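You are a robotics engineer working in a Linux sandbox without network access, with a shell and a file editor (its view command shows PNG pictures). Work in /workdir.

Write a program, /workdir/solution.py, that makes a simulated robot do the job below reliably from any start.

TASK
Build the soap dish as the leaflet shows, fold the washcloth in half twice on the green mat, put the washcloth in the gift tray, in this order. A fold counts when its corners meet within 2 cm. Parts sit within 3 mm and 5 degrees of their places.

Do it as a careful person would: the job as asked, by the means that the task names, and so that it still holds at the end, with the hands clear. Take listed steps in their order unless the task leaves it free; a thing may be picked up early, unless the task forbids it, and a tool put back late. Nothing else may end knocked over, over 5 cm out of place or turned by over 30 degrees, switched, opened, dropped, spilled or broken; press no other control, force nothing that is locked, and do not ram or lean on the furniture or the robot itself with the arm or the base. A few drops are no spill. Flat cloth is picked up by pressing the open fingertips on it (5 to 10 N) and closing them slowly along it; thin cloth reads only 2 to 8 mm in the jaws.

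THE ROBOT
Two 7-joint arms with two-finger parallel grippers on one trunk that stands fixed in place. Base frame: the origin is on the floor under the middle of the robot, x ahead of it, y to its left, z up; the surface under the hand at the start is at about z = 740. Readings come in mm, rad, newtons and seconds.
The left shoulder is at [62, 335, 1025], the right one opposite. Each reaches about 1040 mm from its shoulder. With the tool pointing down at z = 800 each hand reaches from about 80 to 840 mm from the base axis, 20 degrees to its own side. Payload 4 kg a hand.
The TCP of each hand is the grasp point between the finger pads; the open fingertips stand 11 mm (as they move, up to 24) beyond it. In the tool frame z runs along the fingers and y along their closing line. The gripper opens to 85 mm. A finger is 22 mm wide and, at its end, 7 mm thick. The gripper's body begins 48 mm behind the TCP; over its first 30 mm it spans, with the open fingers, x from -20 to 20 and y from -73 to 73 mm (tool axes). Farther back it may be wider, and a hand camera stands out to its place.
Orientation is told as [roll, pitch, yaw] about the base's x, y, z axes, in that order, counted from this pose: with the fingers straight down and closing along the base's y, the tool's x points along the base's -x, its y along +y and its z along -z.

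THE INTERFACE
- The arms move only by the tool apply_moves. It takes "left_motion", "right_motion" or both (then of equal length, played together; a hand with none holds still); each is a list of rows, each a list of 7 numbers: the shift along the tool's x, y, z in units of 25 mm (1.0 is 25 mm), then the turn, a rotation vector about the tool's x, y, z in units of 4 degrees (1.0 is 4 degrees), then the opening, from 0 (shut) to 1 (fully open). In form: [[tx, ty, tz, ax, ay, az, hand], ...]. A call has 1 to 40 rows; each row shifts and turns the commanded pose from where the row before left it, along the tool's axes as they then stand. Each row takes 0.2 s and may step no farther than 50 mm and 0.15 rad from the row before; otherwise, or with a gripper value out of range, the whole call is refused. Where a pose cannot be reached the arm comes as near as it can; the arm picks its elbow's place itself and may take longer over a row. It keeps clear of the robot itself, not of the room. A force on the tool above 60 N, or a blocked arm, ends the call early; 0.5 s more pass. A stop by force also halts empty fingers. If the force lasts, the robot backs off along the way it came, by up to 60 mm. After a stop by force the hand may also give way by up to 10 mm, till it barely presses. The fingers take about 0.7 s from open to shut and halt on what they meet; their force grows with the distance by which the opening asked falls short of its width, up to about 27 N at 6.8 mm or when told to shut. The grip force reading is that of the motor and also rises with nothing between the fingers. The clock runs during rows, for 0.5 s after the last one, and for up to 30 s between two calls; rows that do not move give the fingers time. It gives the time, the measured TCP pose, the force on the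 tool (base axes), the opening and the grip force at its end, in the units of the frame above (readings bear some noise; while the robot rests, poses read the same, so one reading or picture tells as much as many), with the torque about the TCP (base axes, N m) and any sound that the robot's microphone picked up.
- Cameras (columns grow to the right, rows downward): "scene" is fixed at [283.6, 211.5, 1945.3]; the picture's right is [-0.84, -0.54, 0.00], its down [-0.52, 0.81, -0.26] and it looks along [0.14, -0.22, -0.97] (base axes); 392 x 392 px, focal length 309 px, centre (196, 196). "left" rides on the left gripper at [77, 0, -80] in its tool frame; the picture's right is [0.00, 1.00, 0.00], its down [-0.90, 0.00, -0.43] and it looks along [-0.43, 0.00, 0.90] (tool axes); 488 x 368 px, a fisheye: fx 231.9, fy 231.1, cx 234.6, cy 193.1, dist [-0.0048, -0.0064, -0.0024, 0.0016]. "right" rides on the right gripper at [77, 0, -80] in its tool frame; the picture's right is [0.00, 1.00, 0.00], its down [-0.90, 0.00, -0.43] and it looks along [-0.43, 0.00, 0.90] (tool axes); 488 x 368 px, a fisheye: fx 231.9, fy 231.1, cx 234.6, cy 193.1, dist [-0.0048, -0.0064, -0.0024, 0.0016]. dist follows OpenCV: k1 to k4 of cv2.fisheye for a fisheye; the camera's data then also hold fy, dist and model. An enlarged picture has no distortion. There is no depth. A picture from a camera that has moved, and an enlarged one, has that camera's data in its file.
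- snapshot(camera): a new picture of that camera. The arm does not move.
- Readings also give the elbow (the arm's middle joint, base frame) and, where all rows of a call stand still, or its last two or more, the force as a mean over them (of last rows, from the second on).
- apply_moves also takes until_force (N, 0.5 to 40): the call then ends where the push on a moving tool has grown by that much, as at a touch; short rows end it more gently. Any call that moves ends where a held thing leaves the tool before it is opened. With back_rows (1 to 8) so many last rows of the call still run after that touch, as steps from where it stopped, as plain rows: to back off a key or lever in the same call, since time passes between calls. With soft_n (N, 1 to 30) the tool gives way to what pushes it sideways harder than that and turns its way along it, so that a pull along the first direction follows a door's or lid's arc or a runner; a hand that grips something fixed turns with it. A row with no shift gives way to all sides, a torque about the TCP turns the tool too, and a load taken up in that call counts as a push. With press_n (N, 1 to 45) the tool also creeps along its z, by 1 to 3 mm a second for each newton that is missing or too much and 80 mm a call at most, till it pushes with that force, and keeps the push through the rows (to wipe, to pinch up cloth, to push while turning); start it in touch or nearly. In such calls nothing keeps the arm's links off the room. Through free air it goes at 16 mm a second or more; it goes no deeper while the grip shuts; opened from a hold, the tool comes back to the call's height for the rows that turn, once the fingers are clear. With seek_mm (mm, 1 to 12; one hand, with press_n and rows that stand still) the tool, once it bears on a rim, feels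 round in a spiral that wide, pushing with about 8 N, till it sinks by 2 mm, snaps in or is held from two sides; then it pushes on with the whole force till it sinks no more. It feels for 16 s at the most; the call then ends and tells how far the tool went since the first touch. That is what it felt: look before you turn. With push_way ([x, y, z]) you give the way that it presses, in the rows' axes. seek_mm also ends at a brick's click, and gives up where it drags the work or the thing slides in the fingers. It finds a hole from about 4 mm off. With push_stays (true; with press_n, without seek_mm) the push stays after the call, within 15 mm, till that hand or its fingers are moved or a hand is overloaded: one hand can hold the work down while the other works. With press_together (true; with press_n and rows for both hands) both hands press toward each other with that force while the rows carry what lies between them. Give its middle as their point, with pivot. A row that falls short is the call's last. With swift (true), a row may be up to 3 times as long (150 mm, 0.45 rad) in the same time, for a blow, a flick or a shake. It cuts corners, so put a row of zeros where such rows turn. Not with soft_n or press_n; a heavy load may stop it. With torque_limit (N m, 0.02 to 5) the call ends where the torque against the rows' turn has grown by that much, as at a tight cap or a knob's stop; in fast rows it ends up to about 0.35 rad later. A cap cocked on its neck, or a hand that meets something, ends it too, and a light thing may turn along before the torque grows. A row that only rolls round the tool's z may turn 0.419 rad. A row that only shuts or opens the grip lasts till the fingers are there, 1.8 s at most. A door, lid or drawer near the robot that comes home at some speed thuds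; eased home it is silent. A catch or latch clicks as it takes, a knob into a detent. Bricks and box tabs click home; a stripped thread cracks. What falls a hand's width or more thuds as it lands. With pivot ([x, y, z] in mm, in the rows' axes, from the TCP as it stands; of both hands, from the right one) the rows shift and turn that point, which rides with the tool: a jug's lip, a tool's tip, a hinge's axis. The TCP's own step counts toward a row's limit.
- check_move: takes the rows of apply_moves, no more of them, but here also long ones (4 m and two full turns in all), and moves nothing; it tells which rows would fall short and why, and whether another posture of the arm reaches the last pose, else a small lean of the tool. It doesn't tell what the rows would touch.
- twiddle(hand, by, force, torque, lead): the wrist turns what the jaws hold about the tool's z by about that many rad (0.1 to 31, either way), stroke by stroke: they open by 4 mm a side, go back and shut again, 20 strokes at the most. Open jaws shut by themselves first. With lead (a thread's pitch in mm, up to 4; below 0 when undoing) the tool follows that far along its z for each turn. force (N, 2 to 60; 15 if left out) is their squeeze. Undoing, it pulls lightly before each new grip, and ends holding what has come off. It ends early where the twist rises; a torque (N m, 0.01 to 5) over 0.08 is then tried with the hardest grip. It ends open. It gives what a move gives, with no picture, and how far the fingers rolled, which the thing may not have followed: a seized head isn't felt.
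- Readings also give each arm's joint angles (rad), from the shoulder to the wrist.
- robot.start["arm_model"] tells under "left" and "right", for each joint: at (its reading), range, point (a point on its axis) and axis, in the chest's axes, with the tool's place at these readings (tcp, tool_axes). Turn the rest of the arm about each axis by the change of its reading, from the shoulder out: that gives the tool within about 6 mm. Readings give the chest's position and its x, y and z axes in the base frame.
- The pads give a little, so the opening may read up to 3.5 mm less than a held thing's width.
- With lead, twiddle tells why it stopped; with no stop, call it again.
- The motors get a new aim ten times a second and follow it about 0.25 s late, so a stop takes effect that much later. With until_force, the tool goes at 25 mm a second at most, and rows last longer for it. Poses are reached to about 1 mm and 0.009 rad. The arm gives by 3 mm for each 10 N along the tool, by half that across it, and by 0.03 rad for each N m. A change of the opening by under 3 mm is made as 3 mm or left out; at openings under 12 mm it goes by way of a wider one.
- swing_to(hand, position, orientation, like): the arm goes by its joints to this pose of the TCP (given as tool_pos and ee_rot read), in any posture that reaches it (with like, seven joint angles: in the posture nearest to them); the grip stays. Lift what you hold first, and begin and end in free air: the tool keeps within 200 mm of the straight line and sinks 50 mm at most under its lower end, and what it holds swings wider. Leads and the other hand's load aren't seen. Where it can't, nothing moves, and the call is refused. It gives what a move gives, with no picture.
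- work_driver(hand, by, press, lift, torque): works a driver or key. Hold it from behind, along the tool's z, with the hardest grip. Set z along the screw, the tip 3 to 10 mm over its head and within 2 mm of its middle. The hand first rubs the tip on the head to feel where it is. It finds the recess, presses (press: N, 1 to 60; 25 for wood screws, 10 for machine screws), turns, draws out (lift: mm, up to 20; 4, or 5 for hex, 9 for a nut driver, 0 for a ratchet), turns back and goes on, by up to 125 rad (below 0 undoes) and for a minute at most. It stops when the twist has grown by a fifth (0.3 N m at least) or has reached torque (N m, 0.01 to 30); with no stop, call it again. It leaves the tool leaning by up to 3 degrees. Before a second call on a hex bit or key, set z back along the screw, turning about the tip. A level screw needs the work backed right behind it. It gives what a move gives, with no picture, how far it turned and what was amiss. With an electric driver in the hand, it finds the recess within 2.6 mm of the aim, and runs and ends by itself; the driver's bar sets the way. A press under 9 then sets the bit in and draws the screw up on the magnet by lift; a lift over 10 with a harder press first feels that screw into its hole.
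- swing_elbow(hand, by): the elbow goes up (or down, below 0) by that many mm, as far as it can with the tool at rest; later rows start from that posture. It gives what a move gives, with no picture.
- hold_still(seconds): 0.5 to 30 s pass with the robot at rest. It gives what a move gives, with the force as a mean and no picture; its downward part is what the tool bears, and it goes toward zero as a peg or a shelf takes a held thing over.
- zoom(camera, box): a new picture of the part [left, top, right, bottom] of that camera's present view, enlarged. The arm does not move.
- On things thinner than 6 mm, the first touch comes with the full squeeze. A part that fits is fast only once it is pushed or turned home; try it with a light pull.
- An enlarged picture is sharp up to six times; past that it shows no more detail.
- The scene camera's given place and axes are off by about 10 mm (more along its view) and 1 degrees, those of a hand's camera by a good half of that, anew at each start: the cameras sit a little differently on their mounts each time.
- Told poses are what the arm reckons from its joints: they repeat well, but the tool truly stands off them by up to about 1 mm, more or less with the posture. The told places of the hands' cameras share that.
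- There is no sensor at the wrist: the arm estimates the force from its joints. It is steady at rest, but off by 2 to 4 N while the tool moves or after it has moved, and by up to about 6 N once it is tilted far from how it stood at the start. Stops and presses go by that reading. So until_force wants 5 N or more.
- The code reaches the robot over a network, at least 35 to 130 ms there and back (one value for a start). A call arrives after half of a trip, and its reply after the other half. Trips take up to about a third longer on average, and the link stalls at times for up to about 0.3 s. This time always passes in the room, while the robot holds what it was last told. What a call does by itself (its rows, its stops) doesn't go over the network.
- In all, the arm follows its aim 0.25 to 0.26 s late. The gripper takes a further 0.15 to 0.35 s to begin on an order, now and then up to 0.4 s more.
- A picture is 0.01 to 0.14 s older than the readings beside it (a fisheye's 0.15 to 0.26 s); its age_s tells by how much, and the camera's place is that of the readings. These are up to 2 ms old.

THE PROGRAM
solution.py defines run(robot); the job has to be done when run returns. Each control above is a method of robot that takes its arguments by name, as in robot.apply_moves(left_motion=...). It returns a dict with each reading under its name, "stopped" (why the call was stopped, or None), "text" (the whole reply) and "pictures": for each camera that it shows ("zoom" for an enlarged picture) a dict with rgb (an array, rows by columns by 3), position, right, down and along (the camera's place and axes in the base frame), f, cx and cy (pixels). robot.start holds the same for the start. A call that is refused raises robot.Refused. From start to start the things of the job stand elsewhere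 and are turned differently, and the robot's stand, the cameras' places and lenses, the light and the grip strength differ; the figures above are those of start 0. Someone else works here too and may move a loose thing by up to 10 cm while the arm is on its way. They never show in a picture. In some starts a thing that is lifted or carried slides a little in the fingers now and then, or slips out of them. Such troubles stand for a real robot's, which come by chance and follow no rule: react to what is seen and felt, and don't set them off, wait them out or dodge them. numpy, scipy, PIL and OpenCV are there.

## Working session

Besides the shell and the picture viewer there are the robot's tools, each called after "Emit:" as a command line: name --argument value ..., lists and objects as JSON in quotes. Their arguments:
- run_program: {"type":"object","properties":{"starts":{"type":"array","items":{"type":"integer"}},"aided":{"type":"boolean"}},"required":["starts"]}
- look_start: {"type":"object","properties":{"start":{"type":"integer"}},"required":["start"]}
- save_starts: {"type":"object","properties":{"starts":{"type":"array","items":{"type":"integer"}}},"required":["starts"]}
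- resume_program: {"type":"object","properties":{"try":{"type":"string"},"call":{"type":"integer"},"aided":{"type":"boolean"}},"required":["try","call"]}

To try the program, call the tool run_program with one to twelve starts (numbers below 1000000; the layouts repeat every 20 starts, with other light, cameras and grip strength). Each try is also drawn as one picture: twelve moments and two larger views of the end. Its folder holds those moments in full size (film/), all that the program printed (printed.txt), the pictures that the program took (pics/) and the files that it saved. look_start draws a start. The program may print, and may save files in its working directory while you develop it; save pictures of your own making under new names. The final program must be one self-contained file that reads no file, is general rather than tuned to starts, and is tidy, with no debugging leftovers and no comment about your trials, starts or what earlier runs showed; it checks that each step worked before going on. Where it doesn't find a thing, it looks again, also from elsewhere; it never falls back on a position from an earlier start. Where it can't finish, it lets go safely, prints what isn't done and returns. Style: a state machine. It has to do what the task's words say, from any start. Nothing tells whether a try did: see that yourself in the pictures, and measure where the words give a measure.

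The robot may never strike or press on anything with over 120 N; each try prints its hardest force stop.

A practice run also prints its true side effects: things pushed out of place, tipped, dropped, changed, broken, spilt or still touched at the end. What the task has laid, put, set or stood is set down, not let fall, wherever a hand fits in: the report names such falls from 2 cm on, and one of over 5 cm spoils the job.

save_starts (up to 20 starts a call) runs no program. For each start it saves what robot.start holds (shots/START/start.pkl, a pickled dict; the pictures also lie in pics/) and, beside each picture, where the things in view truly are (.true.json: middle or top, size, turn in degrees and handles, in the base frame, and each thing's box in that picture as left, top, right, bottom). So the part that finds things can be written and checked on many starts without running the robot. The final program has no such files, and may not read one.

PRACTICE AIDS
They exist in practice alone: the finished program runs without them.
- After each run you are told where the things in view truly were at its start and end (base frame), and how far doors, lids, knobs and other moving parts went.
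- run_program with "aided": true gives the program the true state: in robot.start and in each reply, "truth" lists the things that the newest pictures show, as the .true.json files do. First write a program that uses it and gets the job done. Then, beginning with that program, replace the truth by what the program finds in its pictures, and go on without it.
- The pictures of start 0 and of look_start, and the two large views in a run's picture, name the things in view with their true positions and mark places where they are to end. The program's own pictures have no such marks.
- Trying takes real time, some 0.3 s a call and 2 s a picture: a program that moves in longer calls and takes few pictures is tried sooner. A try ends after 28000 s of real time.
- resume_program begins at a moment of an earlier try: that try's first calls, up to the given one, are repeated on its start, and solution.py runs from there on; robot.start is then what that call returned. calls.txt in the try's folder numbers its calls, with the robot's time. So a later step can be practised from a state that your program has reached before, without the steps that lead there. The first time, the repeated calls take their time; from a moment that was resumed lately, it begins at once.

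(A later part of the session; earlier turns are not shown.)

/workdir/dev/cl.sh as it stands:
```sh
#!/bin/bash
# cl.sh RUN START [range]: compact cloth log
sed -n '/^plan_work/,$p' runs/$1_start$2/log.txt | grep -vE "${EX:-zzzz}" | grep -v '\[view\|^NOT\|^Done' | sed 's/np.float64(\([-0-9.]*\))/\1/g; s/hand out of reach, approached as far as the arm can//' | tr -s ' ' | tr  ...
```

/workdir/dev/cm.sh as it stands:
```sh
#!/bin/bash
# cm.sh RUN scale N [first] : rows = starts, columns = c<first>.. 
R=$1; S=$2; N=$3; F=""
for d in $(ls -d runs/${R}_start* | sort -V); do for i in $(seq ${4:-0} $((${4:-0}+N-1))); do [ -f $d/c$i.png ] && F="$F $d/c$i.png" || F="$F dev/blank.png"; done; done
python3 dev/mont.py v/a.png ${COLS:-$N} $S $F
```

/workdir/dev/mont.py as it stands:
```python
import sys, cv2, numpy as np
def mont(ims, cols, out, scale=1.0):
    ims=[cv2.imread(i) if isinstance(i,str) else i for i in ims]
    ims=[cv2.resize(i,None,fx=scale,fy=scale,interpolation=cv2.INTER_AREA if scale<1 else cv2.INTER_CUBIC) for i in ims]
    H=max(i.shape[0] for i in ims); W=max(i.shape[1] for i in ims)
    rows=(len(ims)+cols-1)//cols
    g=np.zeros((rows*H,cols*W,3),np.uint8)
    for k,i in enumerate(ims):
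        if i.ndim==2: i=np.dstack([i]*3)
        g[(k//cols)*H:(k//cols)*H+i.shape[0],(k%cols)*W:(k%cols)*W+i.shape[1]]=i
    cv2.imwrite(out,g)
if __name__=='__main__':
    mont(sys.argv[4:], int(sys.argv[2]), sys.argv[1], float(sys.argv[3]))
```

Emit:
run_program --starts '[81,82,83,84,85,86,87,88,89,90,96,99]' --aided true

```text
start 81: the program ran to its end; ended at 241 s after 119 calls; force stops 0; side effects: none; picture: runs/049_start81/film.png
truly, at the start (base frame, mm): soap dish frame middle [333.0, -227.0, 748.0], turned -94.0 degrees; wooden slat middle [530.0, -197.0, 754.0], turned 168.0 degrees; wooden slat middle [522.0, -235.0, 754.0], turned 168.0 degrees; wooden slat middle [515.0, -272.0, 754.0], turned 168.0 degrees; wooden slat middle [507.0, -309.0, 754.0], turned 168.0 degrees; wooden slat middle [500.0, -346.0, 754.0], turned 168.0 degrees; wooden slat middle [492.0, -384.0, 754.0], turned 168.0 degrees; violet soap bar middle [602.0, -309.0, 757.0], turned -102.0 degrees; washcloth middle [467.0, 223.0, 758.0], its own corners [[523.0, 183.0, 743.0], [420.0, 212.0, 743.0], [359.0, 307.0, 748.0], [596.0, 271.0, 744.0]], 44% lying open; green mat top [634.0, -80.0, 740.0], turned 90.0 degrees; gift tray top [556.0, -300.0, 745.0], turned -102.0 degrees; gift tray middle [556.0, -300.0, 752.0], turned -102.0 degrees; wing nut middle [561.0, -650.0, 758.0], turned -180.0 degrees; wing nut middle [561.0, -700.0, 758.0], turned -180.0 degrees; short wall middle [709.0, -650.0, 773.0], turned -180.0 degrees
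truly, at the end (base frame, mm): soap dish frame middle [357.0, -194.0, 748.0], turned -102.0 degrees; wooden slat middle [530.0, -197.0, 754.0], turned 168.0 degrees; wooden slat middle [522.0, -235.0, 754.0], turned 168.0 degrees; wooden slat middle [515.0, -272.0, 754.0], turned 168.0 degrees; wooden slat middle [507.0, -309.0, 754.0], turned 168.0 degrees; wooden slat middle [500.0, -346.0, 754.0], turned 168.0 degrees; wooden slat middle [492.0, -384.0, 754.0], turned 168.0 degrees; violet soap bar middle [602.0, -309.0, 757.0], turned -102.0 degrees; washcloth middle [498.0, 7.0, 751.0], its own corners [[447.0, 87.0, 744.0], [395.0, -54.0, 755.0], [404.0, -65.0, 743.0], [444.0, 35.0, 743.0]], 38% lying open; green mat top [634.0, -80.0, 740.0], turned 90.0 degrees; gift tray top [556.0, -300.0, 745.0], turned -102.0 degrees; gift tray middle [556.0, -300.0, 752.0], turned -102.0 degrees; wing nut middle [561.0, -650.0, 758.0], turned -180.0 degrees; wing nut middle [561.0, -700.0, 758.0], turned -180.0 degrees

start 82: the program ran to its end; ended at 242 s after 119 calls; force stops 0; side effects: none; picture: runs/049_start82/film.png
truly, at the start (base frame, mm): soap dish frame middle [411.0, -317.0, 748.0], turned -86.0 degrees; wooden slat middle [729.0, -369.0, 754.0], turned 88.0 degrees; wooden slat middle [691.0, -368.0, 754.0], turned 88.0 degrees; wooden slat middle [653.0, -366.0, 754.0], turned 88.0 degrees; wooden slat middle [615.0, -365.0, 754.0], turned 88.0 degrees; wooden slat middle [577.0, -364.0, 754.0], turned 88.0 degrees; wooden slat middle [539.0, -363.0, 754.0], turned 88.0 degrees; violet soap bar middle [631.0, -459.0, 757.0], turned 178.0 degrees; washcloth middle [625.0, 111.0, 760.0], its own corners [[663.0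, 51.0, 743.0], [581.0, 118.0, 743.0], [564.0, 231.0, 749.0], [749.0, 118.0, 745.0]], 41% lying open; green mat top [734.0, -180.0, 740.0], turned 90.0 degrees; gift tray top [632.0, -412.0, 745.0], turned 178.0 degrees; gift tray middle [632.0, -412.0, 752.0], turned 178.0 degrees
truly, at the end (base frame, mm): soap dish frame middle [411.0, -317.0, 748.0], turned -86.0 degrees; wooden slat middle [729.0, -369.0, 754.0], turned 88.0 degrees; wooden slat middle [691.0, -368.0, 754.0], turned 88.0 degrees; wooden slat middle [653.0, -366.0, 754.0], turned 88.0 degrees; wooden slat middle [615.0, -365.0, 754.0], turned 88.0 degrees; wooden slat middle [577.0, -364.0, 754.0], turned 88.0 degrees; wooden slat middle [539.0, -363.0, 754.0], turned 88.0 degrees; violet soap bar middle [631.0, -459.0, 757.0], turned 178.0 degrees; washcloth middle [482.0, -42.0, 752.0], its own corners [[416.0, -81.0, 744.0], [410.0, -86.0, 769.0], [412.0, -99.0, 748.0], [423.0, -102.0, 743.0]], 28% lying open; green mat top [734.0, -180.0, 740.0], turned 90.0 degrees; gift tray top [632.0, -412.0, 745.0], turned 178.0 degrees; gift tray middle [632.0, -412.0, 752.0], turned 178.0 degrees

start 83: the program ran to its end; ended at 237 s after 119 calls; force stops 0; side effects: none; picture: runs/049_start83/film.png
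truly, at the start (base frame, mm): soap dish frame middle [434.0, -207.0, 748.0], turned -100.0 degrees; wooden slat middle [574.0, -157.0, 754.0], turned 178.0 degrees; wooden slat middle [573.0, -195.0, 754.0], turned 178.0 degrees; wooden slat middle [572.0, -233.0, 754.0], turned 178.0 degrees; wooden slat middle [571.0, -271.0, 754.0], turned 178.0 degrees; wooden slat middle [570.0, -309.0, 754.0], turned 178.0 degrees; wooden slat middle [569.0, -347.0, 754.0], turned 178.0 degrees; violet soap bar middle [664.0, -255.0, 757.0], turned -92.0 degrees; washcloth middle [597.0, 313.0, 760.0], its own corners [[641.0, 257.0, 743.0], [552.0, 315.0, 743.0], [521.0, 425.0, 749.0], [722.0, 326.0, 745.0]], 41% lying open; green mat top [734.0, -30.0, 740.0], turned 90.0 degrees; gift tray top [617.0, -253.0, 745.0], turned -92.0 degrees; gift tray middle [617.0, -253.0, 752.0], turned -92.0 degrees; leaflet middle [903.0, 24.0, 873.0], turned -82.0 degrees
truly, at the end (base frame, mm): soap dish frame middle [434.0, -207.0, 748.0], turned -100.0 degrees; wooden slat middle [574.0, -157.0, 754.0], turned 178.0 degrees; wooden slat middle [573.0, -195.0, 754.0], turned 178.0 degrees; wooden slat middle [572.0, -233.0, 754.0], turned 178.0 degrees; wooden slat middle [571.0, -271.0, 754.0], turned 178.0 degrees; wooden slat middle [570.0, -309.0, 754.0], turned 178.0 degrees; wooden slat middle [569.0, -347.0, 754.0], turned 178.0 degrees; violet soap bar middle [664.0, -255.0, 757.0], turned -92.0 degrees; washcloth middle [482.0, 20.0, 753.0], its own corners [[440.0, -38.0, 743.0], [434.0, -49.0, 769.0], [440.0, -59.0, 745.0], [442.0, -53.0, 743.0]], 28% lying open; green mat top [734.0, -30.0, 740.0], turned 90.0 degrees; gift tray top [617.0, -253.0, 745.0], turned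 -92.0 degrees; gift tray middle [617.0, -253.0, 752.0], turned -92.0 degrees

start 84: the program ran to its end; ended at 248 s after 119 calls; force stops 0; side effects: none; picture: runs/049_start84/film.png
truly, at the start (base frame, mm): soap dish frame middle [507.0, -84.0, 748.0], turned -89.0 degrees; wooden slat middle [628.0, -110.0, 754.0], turned 180.0 degrees; wooden slat middle [628.0, -148.0, 754.0], turned 180.0 degrees; wooden slat middle [628.0, -186.0, 754.0], turned 180.0 degrees; wooden slat middle [628.0, -224.0, 754.0], turned 180.0 degrees; wooden slat middle [628.0, -262.0, 754.0], turned 180.0 degrees; wooden slat middle [628.0, -300.0, 754.0], turned 180.0 degrees; violet soap bar middle [721.0, -205.0, 757.0], turned -90.0 degrees; washcloth middle [626.0, 342.0, 759.0], its own corners [[645.0, 273.0, 743.0], [563.0, 369.0, 744.0], [590.0, 465.0, 743.0], [735.0, 295.0, 744.0]], 37% lying open; green mat top [784.0, 20.0, 740.0], turned 90.0 degrees; gift tray top [674.0, -205.0, 745.0], turned -90.0 degrees; gift tray middle [674.0, -205.0, 752.0], turned -90.0 degrees
truly, at the end (base frame, mm): soap dish frame middle [507.0, -84.0, 748.0], turned -89.0 degrees; wooden slat middle [628.0, -110.0, 754.0], turned 180.0 degrees; wooden slat middle [628.0, -148.0, 754.0], turned 180.0 degrees; wooden slat middle [628.0, -186.0, 754.0], turned 180.0 degrees; wooden slat middle [628.0, -224.0, 754.0], turned 180.0 degrees; wooden slat middle [628.0, -262.0, 754.0], turned 180.0 degrees; wooden slat middle [628.0, -300.0, 754.0], turned 180.0 degrees; violet soap bar middle [721.0, -205.0, 757.0], turned -90.0 degrees; washcloth middle [537.0, 130.0, 752.0], its own corners [[463.0, 166.0, 747.0], [462.0, 70.0, 762.0], [464.0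, 59.0, 743.0], [478.0, 72.0, 743.0]], 33% lying open; green mat top [784.0, 20.0, 740.0], turned 90.0 degrees; gift tray top [674.0, -205.0, 745.0], turned -90.0 degrees

start 85: the program ran to its end; ended at 241 s after 119 calls; force stops 0; side effects: none; picture: runs/049_start85/film.png
truly, at the start (base frame, mm): soap dish frame middle [434.0, -139.0, 748.0], turned -86.0 degrees; wooden slat middle [681.0, -355.0, 754.0], turned -11.0 degrees; wooden slat middle [688.0, -318.0, 754.0], turned -11.0 degrees; wooden slat middle [695.0, -281.0, 754.0], turned -11.0 degrees; wooden slat middle [702.0, -243.0, 754.0], turned -11.0 degrees; wooden slat middle [709.0, -206.0, 754.0], turned -11.0 degrees; wooden slat middle [717.0, -169.0, 754.0], turned -11.0 degrees; violet soap bar middle [608.0, -245.0, 757.0], turned 79.0 degrees; washcloth middle [510.0, 292.0, 759.0], its own corners [[559.0, 238.0, 743.0], [463.0, 286.0, 743.0], [424.0, 389.0, 750.0], [633.0, 325.0, 745.0]], 43% lying open; green mat top [734.0, -30.0, 740.0], turned 90.0 degrees; gift tray top [654.0, -253.0, 745.0], turned 79.0 degrees; gift tray middle [654.0, -253.0, 752.0], turned 79.0 degrees
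truly, at the end (base frame, mm): soap dish frame middle [434.0, -139.0, 748.0], turned -86.0 degrees; wooden slat middle [681.0, -355.0, 754.0], turned -11.0 degrees; wooden slat middle [688.0, -318.0, 754.0], turned -11.0 degrees; wooden slat middle [695.0, -281.0, 754.0], turned -11.0 degrees; wooden slat middle [702.0, -243.0, 754.0], turned -11.0 degrees; wooden slat middle [709.0, -206.0, 754.0], turned -11.0 degrees; wooden slat middle [717.0, -169.0, 754.0], turned -11.0 degrees; violet soap bar middle [608.0, -245.0, 757.0], turned 79.0 degrees; washcloth middle [477.0, 77.0, 752.0], its own corners [[410.0, 33.0, 745.0], [413.0, 26.0, 768.0], [419.0, 14.0, 745.0], [427.0, 10.0, 743.0]], 27% lying open; green mat top [734.0, -30.0, 740.0], turned 90.0 degrees; gift tray top [654.0, -253.0, 745.0], turned 79.0 degrees; gift tray middle [654.0, -253.0, 752.0], turned 79.0 degrees

start 86: the program ran to its end; ended at 227 s after 114 calls; force stops 0; side effects: none; picture: runs/049_start86/film.png
truly, at the start (base frame, mm): soap dish frame middle [440.0, -342.0, 748.0], turned -93.0 degrees; wooden slat middle [583.0, -227.0, 754.0], turned -167.0 degrees; wooden slat middle [592.0, -264.0, 754.0], turned -167.0 degrees; wooden slat middle [600.0, -301.0, 754.0], turned -167.0 degrees; wooden slat middle [608.0, -338.0, 754.0], turned -167.0 degrees; wooden slat middle [617.0, -376.0, 754.0], turned -167.0 degrees; wooden slat middle [625.0, -413.0, 754.0], turned -167.0 degrees; violet soap bar middle [695.0, -299.0, 757.0], turned -77.0 degrees; washcloth middle [556.0, 181.0, 759.0], its own corners [[615.0, 139.0, 743.0], [512.0, 170.0, 743.0], [454.0, 273.0, 747.0], [681.0, 227.0, 745.0]], 44% lying open; green mat top [734.0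, -130.0, 740.0], turned 90.0 degrees; gift tray top [649.0, -310.0, 745.0], turned -77.0 degrees; gift tray middle [649.0, -310.0, 752.0], turned -77.0 degrees; wing nut middle [661.0, -700.0, 758.0], turned -180.0 degrees; wing nut middle [661.0, -750.0, 758.0], turned -180.0 degrees
truly, at the end (base frame, mm): soap dish frame middle [440.0, -342.0, 748.0], turned -93.0 degrees; wooden slat middle [583.0, -227.0, 754.0], turned -167.0 degrees; wooden slat middle [592.0, -264.0, 754.0], turned -167.0 degrees; wooden slat middle [600.0, -301.0, 754.0], turned -167.0 degrees; wooden slat middle [608.0, -338.0, 754.0], turned -167.0 degrees; wooden slat middle [617.0, -376.0, 754.0], turned -167.0 degrees; wooden slat middle [625.0, -413.0, 754.0], turned -167.0 degrees; violet soap bar middle [695.0, -299.0, 757.0], turned -77.0 degrees; washcloth middle [495.0, -17.0, 752.0], its own corners [[426.0, -23.0, 744.0], [444.0, -72.0, 764.0], [421.0, -85.0, 752.0], [435.0, -92.0, 749.0]], 31% lying open; green mat top [734.0, -130.0, 740.0], turned 90.0 degrees; gift tray top [649.0, -310.0, 745.0], turned -77.0 degrees; gift tray middle [649.0, -310.0, 752.0], turned -77.0 degrees

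start 87: the program ran to its end; ended at 232 s after 119 calls; force stops 0; side effects: none; picture: runs/049_start87/film.png
truly, at the start (base frame, mm): soap dish frame middle [381.0, -215.0, 748.0], turned 58.0 degrees; wooden slat middle [647.0, -299.0, 754.0], turned -4.0 degrees; wooden slat middle [650.0, -261.0, 754.0], turned -4.0 degrees; wooden slat middle [653.0, -223.0, 754.0], turned -4.0 degrees; wooden slat middle [656.0, -186.0, 754.0], turned -4.0 degrees; wooden slat middle [659.0, -148.0, 754.0], turned -4.0 degrees; wooden slat middle [661.0, -110.0, 754.0], turned -4.0 degrees; violet soap bar middle [562.0, -198.0, 757.0], turned 86.0 degrees; washcloth middle [552.0, 328.0, 760.0], its own corners [[601.0, 277.0, 743.0], [507.0, 330.0, 743.0], [472.0, 438.0, 748.0], [681.0, 342.0, 745.0]], 41% lying open; green mat top [684.0, 20.0, 740.0], turned 90.0 degrees; gift tray top [609.0, -201.0, 745.0], turned 86.0 degrees; gift tray middle [609.0, -201.0, 752.0], turned 86.0 degrees; wing nut middle [611.0, -550.0, 758.0], turned 180.0 degrees
truly, at the end (base frame, mm): soap dish frame middle [381.0, -215.0, 748.0], turned 58.0 degrees; wooden slat middle [647.0, -299.0, 754.0], turned -4.0 degrees; wooden slat middle [650.0, -261.0, 754.0], turned -4.0 degrees; wooden slat middle [653.0, -223.0, 754.0], turned -4.0 degrees; wooden slat middle [656.0, -186.0, 754.0], turned -4.0 degrees; wooden slat middle [659.0, -148.0, 754.0], turned -4.0 degrees; wooden slat middle [661.0, -110.0, 754.0], turned -4.0 degrees; violet soap bar middle [562.0, -198.0, 757.0], turned 86.0 degrees; washcloth middle [466.0, 70.0, 752.0], its own corners [[410.0, 19.0, 743.0], [408.0, 13.0, 770.0], [413.0, 1.0, 747.0], [416.0, 6.0, 743.0]],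 28% lying open; green mat top [684.0, 20.0, 740.0], turned 90.0 degrees; gift tray top [609.0, -201.0, 745.0], turned 86.0 degrees; wing nut middle [611.0, -550.0, 758.0], turned 180.0 degrees; wing nut middle [611.0, -600.0, 758.0], turned 180.0 degrees; gift tray middle [609.0, -201.0, 752.0], turned 86.0 degrees; wing nut middle [611.0, -650.0, 758.0], turned 180.0 degrees

start 88: the program ran to its end; ended at 234 s after 119 calls; force stops 0; side effects: none; picture: runs/049_start88/film.png
truly, at the start (base frame, mm): soap dish frame middle [332.0, -293.0, 748.0], turned -84.0 degrees; wooden slat middle [486.0, -311.0, 754.0], turned 179.0 degrees; wooden slat middle [485.0, -349.0, 754.0], turned 179.0 degrees; wooden slat middle [485.0, -387.0, 754.0], turned 179.0 degrees; wooden slat middle [484.0, -425.0, 754.0], turned 179.0 degrees; wooden slat middle [484.0, -463.0, 754.0], turned 179.0 degrees; wooden slat middle [483.0, -501.0, 754.0], turned 179.0 degrees; violet soap bar middle [577.0, -407.0, 757.0], turned -91.0 degrees; washcloth middle [504.0, 182.0, 759.0], its own corners [[553.0, 131.0, 743.0], [456.0, 179.0, 743.0], [421.0, 283.0, 749.0], [627.0, 210.0, 745.0]], 42% lying open; green mat top [634.0, -180.0, 740.0], turned 90.0 degrees; gift tray top [530.0, -407.0, 745.0], turned -91.0 degrees; gift tray middle [530.0, -407.0, 752.0], turned -91.0 degrees
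truly, at the end (base frame, mm): soap dish frame middle [332.0, -293.0, 748.0], turned -84.0 degrees; wooden slat middle [486.0, -311.0, 754.0], turned 179.0 degrees; wooden slat middle [485.0, -349.0, 754.0], turned 179.0 degrees; wooden slat middle [485.0, -387.0, 754.0], turned 179.0 degrees; wooden slat middle [484.0, -425.0, 754.0], turned 179.0 degrees; wooden slat middle [484.0, -463.0, 754.0], turned 179.0 degrees; wooden slat middle [483.0, -501.0, 754.0], turned 179.0 degrees; violet soap bar middle [577.0, -407.0, 757.0], turned -91.0 degrees; washcloth middle [464.0, -43.0, 752.0], its own corners [[409.0, -98.0, 743.0], [400.0, -104.0, 769.0], [408.0, -114.0, 751.0], [420.0, -114.0, 743.0]], 28% lying open; green mat top [634.0, -180.0, 740.0], turned 90.0 degrees; gift tray top [530.0, -407.0, 745.0], turned -91.0 degrees; gift tray middle [530.0, -407.0, 752.0], turned -91.0 degrees

start 89: the program ran to its end; ended at 239 s after 119 calls; force stops 0; side effects: none; picture: runs/049_start89/film.png
truly, at the start (base frame, mm): soap dish frame middle [384.0, -295.0, 748.0], turned -105.0 degrees; wooden slat middle [542.0, -210.0, 754.0], turned -179.0 degrees; wooden slat middle [542.0, -248.0, 754.0], turned -179.0 degrees; wooden slat middle [543.0, -286.0, 754.0], turned -179.0 degrees; wooden slat middle [544.0, -324.0, 754.0], turned -179.0 degrees; wooden slat middle [544.0, -362.0, 754.0], turned -179.0 degrees; wooden slat middle [545.0, -400.0, 754.0], turned -179.0 degrees; violet soap bar middle [636.0, -304.0, 757.0], turned -89.0 degrees; washcloth middle [515.0, 217.0, 761.0], its own corners [[556.0, 159.0, 743.0], [473.0, 228.0, 743.0], [458.0, 340.0, 750.0], [638.0, 212.0, 745.0]], 40% lying open; green mat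 top [684.0, -80.0, 740.0], turned 90.0 degrees; gift tray top [589.0, -304.0, 745.0], turned -89.0 degrees; gift tray middle [589.0, -304.0, 752.0], turned -89.0 degrees; leaflet middle [831.0, -76.0, 873.0], turned -93.0 degrees; wing nut middle [611.0, -650.0, 758.0], turned -180.0 degrees
truly, at the end (base frame, mm): soap dish frame middle [384.0, -295.0, 748.0], turned -105.0 degrees; wooden slat middle [542.0, -210.0, 754.0], turned -179.0 degrees; wooden slat middle [542.0, -248.0, 754.0], turned -179.0 degrees; wooden slat middle [543.0, -286.0, 754.0], turned -179.0 degrees; wooden slat middle [544.0, -324.0, 754.0], turned -179.0 degrees; wooden slat middle [544.0, -362.0, 754.0], turned -179.0 degrees; wooden slat middle [545.0, -400.0, 754.0], turned -179.0 degrees; violet soap bar middle [636.0, -304.0, 757.0], turned -89.0 degrees; washcloth middle [468.0, -36.0, 754.0], its own corners [[414.0, -85.0, 743.0], [404.0, -97.0, 768.0], [413.0, -105.0, 747.0], [416.0, -102.0, 743.0]], 27% lying open; green mat top [684.0, -80.0, 740.0], turned 90.0 degrees; gift tray top [589.0, -304.0, 745.0], turned -89.0 degrees; gift tray middle [589.0, -304.0, 752.0], turned -89.0 degrees; wing nut middle [611.0, -650.0, 758.0], turned -180.0 degrees

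start 90: the program ran to its end; ended at 244 s after 121 calls; force stops 0; side effects: none; picture: runs/049_start90/film.png
truly, at the start (base frame, mm): soap dish frame middle [537.0, -375.0, 748.0], turned -96.0 degrees; wooden slat middle [673.0, -272.0, 754.0], turned -175.0 degrees; wooden slat middle [676.0, -309.0, 754.0], turned -175.0 degrees; wooden slat middle [680.0, -347.0, 754.0], turned -175.0 degrees; wooden slat middle [683.0, -385.0, 754.0], turned -175.0 degrees; wooden slat middle [686.0, -423.0, 754.0], turned -175.0 degrees; wooden slat middle [689.0, -461.0, 754.0], turned -175.0 degrees; violet soap bar middle [774.0, -358.0, 757.0], turned -85.0 degrees; washcloth middle [702.0, 209.0, 760.0], its own corners [[723.0, 136.0, 743.0], [650.0, 234.0, 743.0], [668.0, 335.0, 743.0], [809.0, 149.0, 744.0]], 40% lying open; green mat top [834.0, -130.0, 740.0], turned 90.0 degrees; gift tray top [727.0, -362.0, 745.0], turned -85.0 degrees
truly, at the end (base frame, mm): soap dish frame middle [537.0, -375.0, 748.0], turned -96.0 degrees; wooden slat middle [673.0, -272.0, 754.0], turned -175.0 degrees; wooden slat middle [676.0, -309.0, 754.0], turned -175.0 degrees; wooden slat middle [680.0, -347.0, 754.0], turned -175.0 degrees; wooden slat middle [683.0, -385.0, 754.0], turned -175.0 degrees; wooden slat middle [686.0, -423.0, 754.0], turned -175.0 degrees; wooden slat middle [689.0, -461.0, 754.0], turned -175.0 degrees; violet soap bar middle [774.0, -358.0, 757.0], turned -85.0 degrees; washcloth middle [581.0, -39.0, 753.0], its own corners [[512.0, -80.0, 745.0], [512.0, -89.0, 769.0], [517.0, -100.0, 748.0], [522.0, -96.0, 743.0]], 28% lying open; green mat top [834.0, -130.0, 740.0], turned 90.0 degrees; gift tray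 top [727.0, -362.0, 745.0], turned -85.0 degrees

start 96: the program ran to its end; ended at 234 s after 119 calls; force stops 0; side effects: none; picture: runs/049_start96/film.png
truly, at the start (base frame, mm): soap dish frame middle [487.0, -182.0, 748.0], turned -77.0 degrees; wooden slat middle [629.0, -168.0, 754.0], turned -178.0 degrees; wooden slat middle [630.0, -206.0, 754.0], turned -178.0 degrees; wooden slat middle [632.0, -244.0, 754.0], turned -178.0 degrees; wooden slat middle [633.0, -282.0, 754.0], turned -178.0 degrees; wooden slat middle [634.0, -320.0, 754.0], turned -178.0 degrees; wooden slat middle [636.0, -358.0, 754.0], turned -178.0 degrees; violet soap bar middle [725.0, -259.0, 757.0], turned -88.0 degrees; washcloth middle [637.0, 291.0, 759.0], its own corners [[693.0, 246.0, 743.0], [592.0, 282.0, 743.0], [544.0, 391.0, 748.0], [760.0, 331.0, 745.0]], 43% lying open; green mat top [784.0, -30.0, 740.0], turned 90.0 degrees; gift tray top [678.0, -261.0, 745.0], turned -88.0 degrees; gift tray middle [678.0, -261.0, 752.0], turned -88.0 degrees
truly, at the end (base frame, mm): soap dish frame middle [487.0, -182.0, 748.0], turned -77.0 degrees; wooden slat middle [629.0, -168.0, 754.0], turned -178.0 degrees; wooden slat middle [630.0, -206.0, 754.0], turned -178.0 degrees; wooden slat middle [632.0, -244.0, 754.0], turned -178.0 degrees; wooden slat middle [633.0, -282.0, 754.0], turned -178.0 degrees; wooden slat middle [634.0, -320.0, 754.0], turned -178.0 degrees; wooden slat middle [636.0, -358.0, 754.0], turned -178.0 degrees; violet soap bar middle [725.0, -259.0, 757.0], turned -88.0 degrees; washcloth middle [532.0, 27.0, 752.0], its own corners [[477.0, -27.0, 743.0], [475.0, -29.0, 772.0], [479.0, -42.0, 749.0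], [483.0, -42.0, 743.0]], 27% lying open; green mat top [784.0, -30.0, 740.0], turned 90.0 degrees; gift tray top [678.0, -261.0, 745.0], turned -88.0 degrees; gift tray middle [678.0, -261.0, 752.0], turned -88.0 degrees

start 99: the program ran to its end; ended at 278 s after 133 calls; force stops 0; side effects: none; picture: runs/049_start99/film.png
truly, at the start (base frame, mm): soap dish frame middle [478.0, -205.0, 748.0], turned 85.0 degrees; wooden slat middle [644.0, -160.0, 754.0], turned 179.0 degrees; wooden slat middle [643.0, -198.0, 754.0], turned 179.0 degrees; wooden slat middle [643.0, -236.0, 754.0], turned 179.0 degrees; wooden slat middle [642.0, -274.0, 754.0], turned 179.0 degrees; wooden slat middle [641.0, -312.0, 754.0], turned 179.0 degrees; wooden slat middle [641.0, -350.0, 754.0], turned 179.0 degrees; violet soap bar middle [735.0, -256.0, 757.0], turned -91.0 degrees; washcloth middle [668.0, 274.0, 760.0], its own corners [[707.0, 214.0, 743.0], [625.0, 284.0, 743.0], [612.0, 399.0, 751.0], [791.0, 275.0, 745.0]], 40% lying open; green mat top [784.0, -30.0, 740.0], turned 90.0 degrees; gift tray top [688.0, -256.0, 745.0], turned -91.0 degrees; gift tray middle [688.0, -256.0, 752.0], turned -91.0 degrees; wing nut middle [711.0, -600.0, 758.0], turned -180.0 degrees; wing nut middle [711.0, -650.0, 758.0], turned -180.0 degrees
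truly, at the end (base frame, mm): soap dish frame middle [478.0, -205.0, 748.0], turned 85.0 degrees; wooden slat middle [644.0, -160.0, 754.0], turned 179.0 degrees; wooden slat middle [643.0, -198.0, 754.0], turned 179.0 degrees; wooden slat middle [643.0, -236.0, 754.0], turned 179.0 degrees; wooden slat middle [642.0, -274.0, 754.0], turned 179.0 degrees; wooden slat middle [641.0, -312.0, 754.0], turned 179.0 degrees; wooden slat middle [641.0, -350.0, 754.0], turned 179.0 degrees; violet soap bar middle [735.0, -256.0, 757.0], turned -91.0 degrees; washcloth middle [533.0, 14.0, 753.0], its own corners [[477.0, -30.0, 743.0], [469.0, -47.0, 766.0], [475.0, -56.0, 750.0], [478.0, -46.0, 749.0]], 28% lying open; green mat top [784.0, -30.0, 740.0], turned 90.0 degrees; gift tray top [688.0, -256.0, 745.0], turned -91.0 degrees; gift tray middle [688.0, -256.0, 752.0], turned -91.0 degrees
```

```bash
cd /workdir; python3 dev/fs.py 049; COLS=10 bash dev/cm.sh 049 0.42 5 3; grep -h '!!' runs/049_*/log.txt | cut -c1-100 | sort | uniq -c | head
```

```text
81: F1 R 3,-8 L 3,-8 sl 15,1 | w7.6/7.2 a 3,-9 41 5,6,29 b -1,-19 S19 X | PBw8.0 a -30,-71 41 -11,-63,15 b -5,-11 S77 X | PCw8.7 a -28,-89 41 -1,-75,16 b -9,-11 S93 X | PDw4.8 a 3,-52 41 52,-141,11 b -9,-11 S158 X
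82: F1 R 3,-7 L 10,-8 sl 19,-5 | w6.8/10.9 a 4,-7 41 -1,10,28 b 7,-16 S18 | PCw9.1 a 1,-18 41 8,2,26 b 0,-14 S21 X | PDw8.1 a -5,-20 41 7,-2,25 b -2,-14 S22 X | PAw8.1 a -7,-21 41 6,-5,25 b -2,-13 S22 X
83: F1 R 2,-12 L 13,-11 sl 18,-6 | w7.1/6.8 a 2,-12 41 -4,0,27 b 4,-20 S20 X | PDw8.4 a -2,-15 41 -1,-6,26 b 1,-16 S22 X | PAw8.4 a -2,-15 41 3,-8,27 b -2,-14 S22 X | PBw10.5 a -2,-15 41 6,-11,26 b -6,-10 S21 X
84: F1 R 4,-8 L 15,-12 sl 10,-8 | w6.4/6.9 a 5,-9 41 -5,-12,26 b 11,-13 S26 X | PAw7.6 a -12,-72 41 -14,-77,14 b 4,-12 S90 X | PBw8.4 a -17,-84 41 -8,-89,16 b -1,-10 S99 X | PCw8.4 a -15,-94 41 1,-96,15 b -2,-11 S107 X
85: F1 R 1,-10 L 8,-10 sl 16,-2 | w7.7/11.5 a 1,-11 41 -3,8,28 b 5,-18 S19 | PBw10.8 a -1,-10 41 3,4,26 b 0,-14 S15 | PCw12.0 a -9,-16 41 -2,5,25 b -1,-16 S22 | PDw9.6 a -17,-23 41 -3,-7,23 b -6,-12 S29 X
86: F1 R 20,-3 L 17,-6 sl 2,0 | w10.4/10.0 a 22,-5 41 4,13,28 b 24,-17 S29 X | PCw8.1 a 18,-10 41 4,6,27 b 22,-13 S27 X | PDw8.1 a -6,-66 41 -17,-49,18 b 22,-11 S66 X | PAw8.1 a -9,-69 41 -18,-49,20 b 23,-13 S70 X
87: F1 R 2,-9 L 6,-8 sl 16,-2 | w8.8/6.7 a 2,-10 41 1,2,30 b 0,-18 S18 X | PDw8.3 a -1,-10 41 3,-2,27 b -1,-14 S16 X | PAw9.1 a -4,-13 41 1,-4,26 b -3,-13 S17 X | PBw10.9 a -6,-13 41 2,-6,27 b -5,-12 S18 X
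88: F1 R 3,-6 L 3,-8 sl 13,1 | w9.5/7.1 a 4,-6 41 7,8,29 b -2,-18 S18 | PAw8.5 a -2,-11 41 8,4,25 b -5,-16 S18 | PBw9.5 a -2,-13 41 12,-4,25 b -6,-12 S17 X | PCw10.5 a -11,-16 41 9,-6,26 b -8,-10 S22 X
89: F1 R 4,-10 L 9,-9 sl 16,-4 | w6.7/6.4 a 4,-10 41 1,-2,27 b 3,-19 S21 X | PBw8.4 a 0,-10 41 4,-6,27 b -5,-13 S19 X | PCw9.3 a -6,-18 41 1,-8,25 b -6,-15 S24 X | PDw8.1 a -2,-17 41 10,-12,25 b -9,-8 S20 X
90: F1 R 5,-2 L 5,-6 sl 16,-1 | w7.0/7.4 a 5,-3 41 0,5,28 b 3,-19 S19 X | PCw9.0 a 0,-11 41 3,0,24 b -1,-16 S16 X | PDw8.6 a -6,-14 41 2,-5,25 b -3,-11 S16 X | PAw8.6 a -10,-16 41 0,-9,24 b -5,-11 S21 X
96: F1 R 2,-8 L 8,-12 sl 18,-2 | w7.2/6.8 a 2,-9 41 -2,9,28 b 4,-20 S20 X | PAw8.0 a -1,-11 41 -2,0,31 b 1,-16 S16 X | PBw9.2 a -2,-12 41 1,-3,30 b -2,-14 S17 X | PCw10.8 a -6,-15 41 2,-2,29 b -4,-13 S16 X
99: F1 R -2,-8 L 0,-9 sl 12,0 | w7.7/7.3 a -1,-8 41 2,-4,26 b -2,-18 S22 X | PDw7.9 a 1,-12 41 7,-10,21 b -6,-11 S21 X | PAw7.7 a 1,-16 41 7,-15,20 b -5,-10 S25 X | PBw8.4 a -1,-16 41 8,-17,23 b -6,-9 S26 X
      1   !! right hand out of reach, approached as far as the arm can: row 4 (row 4: joint 7 at its end (1 
      1   !! strained {'left': array([-2.2 ,  0.  , -5.8 ,  0.01, -0.  ,  0.  ]), 'right': array([-3.8 , -0.
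```

View /workdir/v/a.png

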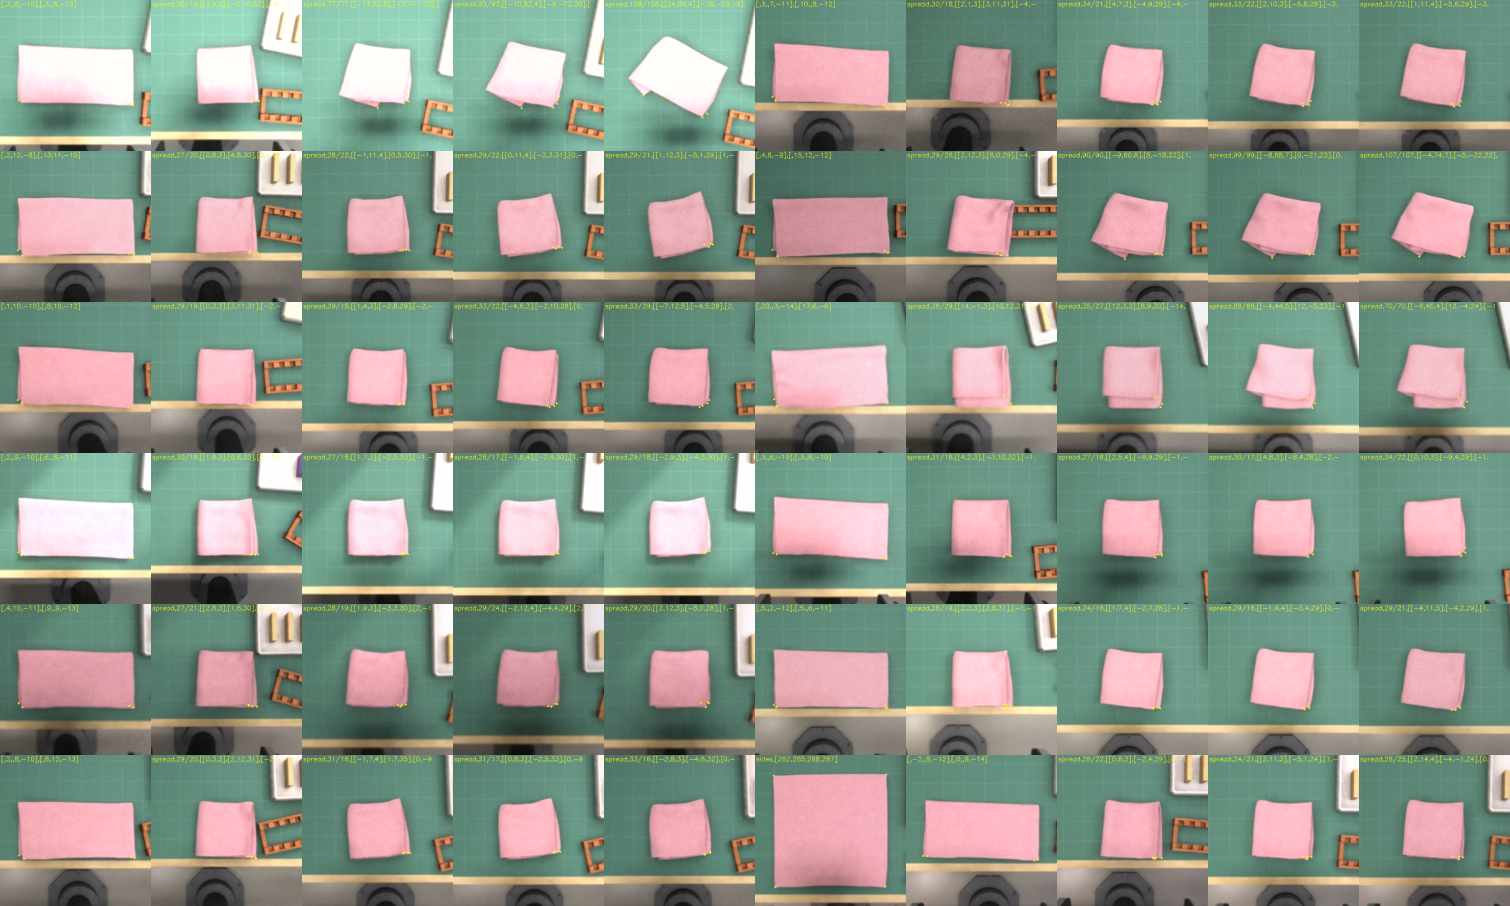

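```bash
cd /workdir; for s in 81 85 89 84; do echo "== $s"; sed -n '/^plan_work/,$p' runs/049_start$s/log.txt | grep -E 'work|variant|touch|pinch |pinched \[\[|lifted|lies' | sed 's/np.float64//g' | cut -c1-140 | head -22; done; grep -B3 -A6 '!!' runs/049_*/log.txt | cut -c1-220 | head -30
```

```text
== 81
plan_work 35.6
    work [503.    32.38]
    touch [((0.8), -0.4), ((-0.6), 4.5)]
    pinch [((1.1), 7.0, 6.5), ((0.1), 7.2, 5.1)]
    lifted [6.1, 5.1]
    lies [-11.  -7.] -0.05
    touch [((0.9), 2.2), ((1.3), 0.7)]
    pinch [((-0.2), 7.4, 5.1), ((0.2), 8.2, 4.0)]
    lifted [5.1, 4.0]
    lies [-18. -19.] 0.04
    touch [((2.8), 1.9), ((3.1), -0.3)]
    pinch [((-0.3), 7.8, 7.6), ((-0.2), 6.5, 7.6)]
    lifted [7.6, 7.2]
    variant B
    touch [((9.8), 0.8)]
    pinch [((-0.2), 6.7, 8.4)]
    lifted [8.4]
    pinched [[369, -112, 9], [370, -97, 64], [380, -96, 42], [388, -93, 27]] [80.0, 8.4] spread 27
    variant C
    touch [((1.1), 1.7)]
    pinch [((-4.0), 8.2, 8.7)]
    lifted [8.7]
== 85
plan_work 36.3
    work [517.72 119.89]
    touch [((0.1), 0.8), ((-0.2), 1.5)]
    pinch [((0.0), 6.8, 4.3), ((0.4), 6.9, 4.3)]
    lifted [4.3, 4.3]
    lies [-9. -4.] -0.0
    touch [((0.9), 0.5), ((0.4), 0.8)]
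    pinch [((0.1), 6.7, 4.8), ((-0.7), 6.2, 6.7)]
    lifted [4.3, 4.3]
    lies [-17. -13.] 0.05
    touch [((3.1), 1.5), ((2.0), 2.1)]
    pinch [((-0.7), 6.9, 7.9), ((-1.0), 5.5, 12.0)]
    lifted [7.9, 11.5]
    variant B
    touch [((0.6), 1.5)]
    pinch [((-3.0), 8.9, 10.8)]
    lifted [10.8]
    pinched [[396, 9, 28], [386, 1, 65], [394, -2, 47], [398, 2, 35]] [80.4, 10.8] spread 13
    variant C
    touch [((0.5), 1.5)]
    pinch [((-2.9), 8.4, 12.5)]
    lifted [12.0]
== 89
plan_work 36.5
    work [503.     5.72]
    touch [((0.5), 0.1), ((-0.4), 3.3)]
    pinch [((0.4), 6.8, 3.5), ((0.1), 6.4, 5.2)]
    lifted [3.5, 5.2]
    lies [ -7. -10.] -0.05
    touch [((0.8), 1.1), ((0.6), -0.8)]
    pinch [((-0.6), 7.6, 4.1), ((-0.3), 7.7, 4.3)]
    lifted [4.1, 4.1]
    lies [-16. -23.] 0.01
    touch [((2.7), 0.5), ((2.4), 1.4)]
    pinch [((-1.1), 6.8, 6.7), ((-0.9), 6.4, 6.4)]
    lifted [6.7, 6.4]
    variant B
    touch [((0.5), 1.2)]
    pinch [((-1.8), 8.1, 8.4)]
    lifted [8.4]
    pinched [[384, -122, 33], [379, -134, 66], [388, -133, 41], [385, -127, 36]] [80.3, 8.4] spread 13
    variant C
    touch [((0.6), -0.1)]
    pinch [((-2.1), 8.0, 9.3)]
    lifted [9.3]
== 84
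plan_work 36.8
    work [570.17 171.44]
    touch [((0.8), 2.2), ((-0.5), 1.3)]
    pinch [((1.0), 7.4, 5.2), ((0.0), 7.0, 4.1)]
    lifted [5.2, 4.1]
    lies [-5. -6.] -0.08
    touch [((0.5), -0.3), ((2.1), 3.6)]
    pinch [((-0.3), 7.8, 6.4), ((2.3), 7.4, 5.2)]
    lifted [6.0, 2.8]
    lies [-11. -22.] -0.03
    touch [((2.9), 0.6), ((3.3), 1.5)]
    pinch [((-0.4), 6.7, 7.6), ((1.7), 7.5, 7.6)]
    lifted [6.4, 6.9]
    variant A
    touch [((1.6), 3.6)]
    pinch [((-0.8), 10.0, 7.6)]
    lifted [7.6]
    pinched [[433, 27, 10], [457, 27, 56], [457, 28, 38], [451, 36, 38]] [65.9, 7.6] spread 24
    variant B
    touch [((0.9), 1.4)]
    pinch [((-3.1), 6.9, 8.4)]
    lifted [8.4]
runs/049_start81/log.txt-      [view 29]
runs/049_start81/log.txt-    agrees 98 1.0
runs/049_start81/log.txt-    touch [(np.float64(1.5), 3.2)]
runs/049_start81/log.txt:  !! right hand out of reach, approached as far as the arm can: row 4 (row 4: joint 7 at its end (1 is at the shoulder); short by 2.0 mm and 0.017 rad)
runs/049_start81/log.txt-    pinch [(np.float64(-2.2), 15.1, 46.7)]
runs/049_start81/log.txt-    lifted [5.1]
runs/049_start81/log.txt-    pinched [[388, 0, 4], [401, -59, 53], [416, -68, 27], [415, -91, 3]] [65.9, 5.1] spread 95
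runs/049_start81/log.txt-    hang [4.8]
runs/049_start81/log.txt-    laid [[447, 87, 4], [412, -50, 53], [432, -55, 29], [443, 34, 3]] [65.9, 4.8] spread 143
runs/049_start81/log.txt-    open [[447, 87, 4], [395, -54, 15], [404, -65, 3], [444, 35, 3]] [65.9, 69.9] spread 158
--
runs/049_start90/log.txt-    agrees 88 1.0
runs/049_start90/log.txt-    touch [(np.float64(2.2), 1.8), (np.float64(0.9), 0.0)]
runs/049_start90/log.txt-    pinch [(np.float64(0.6), 8.0, 4.3), (np.float64(-0.2), 8.3, 4.3)]
runs/049_start90/log.txt:  !! strained {'left': array([-2.2 ,  0.  , -5.8 ,  0.01, -0.  ,  0.  ]), 'right': array([-3.8 , -0.9 , -9.4 , -0.01, -0.  ,  0.  ])}
runs/049_start90/log.txt-    lifted [3.9, 3.9]
runs/049_start90/log.txt-    pinched [3.9, 3.9]
runs/049_start90/log.txt-    down [3.9, 4.3]
runs/049_start90/log.txt-    open [72.5, 72.5]
runs/049_start90/log.txt-find_cloth 111.7
runs/049_start90/log.txt-      [view 16]
```

```bash
cd /workdir; python3 dev/mont.py v/b.png 4 1.0 runs/049_start81/c4.png runs/049_start84/c4.png runs/049_start86/c2.png runs/049_start86/c3.png; EX='agrees|touch|corner' bash dev/cl.sh 049 86 1,5
```

```text
plan_work 34.6| work [520.11 19.63]
F 34.6| cloth 0 None [563. 203.] area 0.440 [183. 147. 153. 229.] 42.5| TRUE open 0.44 sides [108 118 232 110]|open_out 38.0| edge 0.63 0 -1.36 [ 25. -231.]
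F 48.8| cloth 0 None [540. 48.] area 0.554 [200. 213. 135. 258.] 25.8| TRUE open 0.55 sides [137 146 264 82]|open_out 52.1| edge 0.85 0 -0.29 [ 5. -51.]| pinch [(1.2 7.0 4.4) (1.2 6.9 4.1)]| lifted [4.1 4.1]| hanging [4.1 4.1]| laid [4.1 4.1]
F 81.1| cloth 0 0 [519. 11.] area 0.993 [260. 261. 268. 268.] 6.3| TRUE open 0.99 sides [267 254 257 267]|fold 84.8| lies [-0. -8.] -0.09| pinch [(0.9 8.1 6.7) (0.3 5.6 4.4)]| lifted [5.9 4.4]| pinched [5.9 4.4]| down [5.9 4.4]| open [72.9 72.5]
F 107.1| cloth 1 1 [438. -3.] area 0.533 [137. 267. 139. 273.] 6.1| TRUE open 0.54 [ 20 3 -14] [17 6 -6]|fold 110.8| lies [-16. -22.] -0.05| pinch [(-0.1 6.6 10.7) (-1.3 7.7 10.4)]| lifted [10.4 10.0]| pinched [10.4 10.0]| down [10.4 10.0]| open [72.5 72.5]
```

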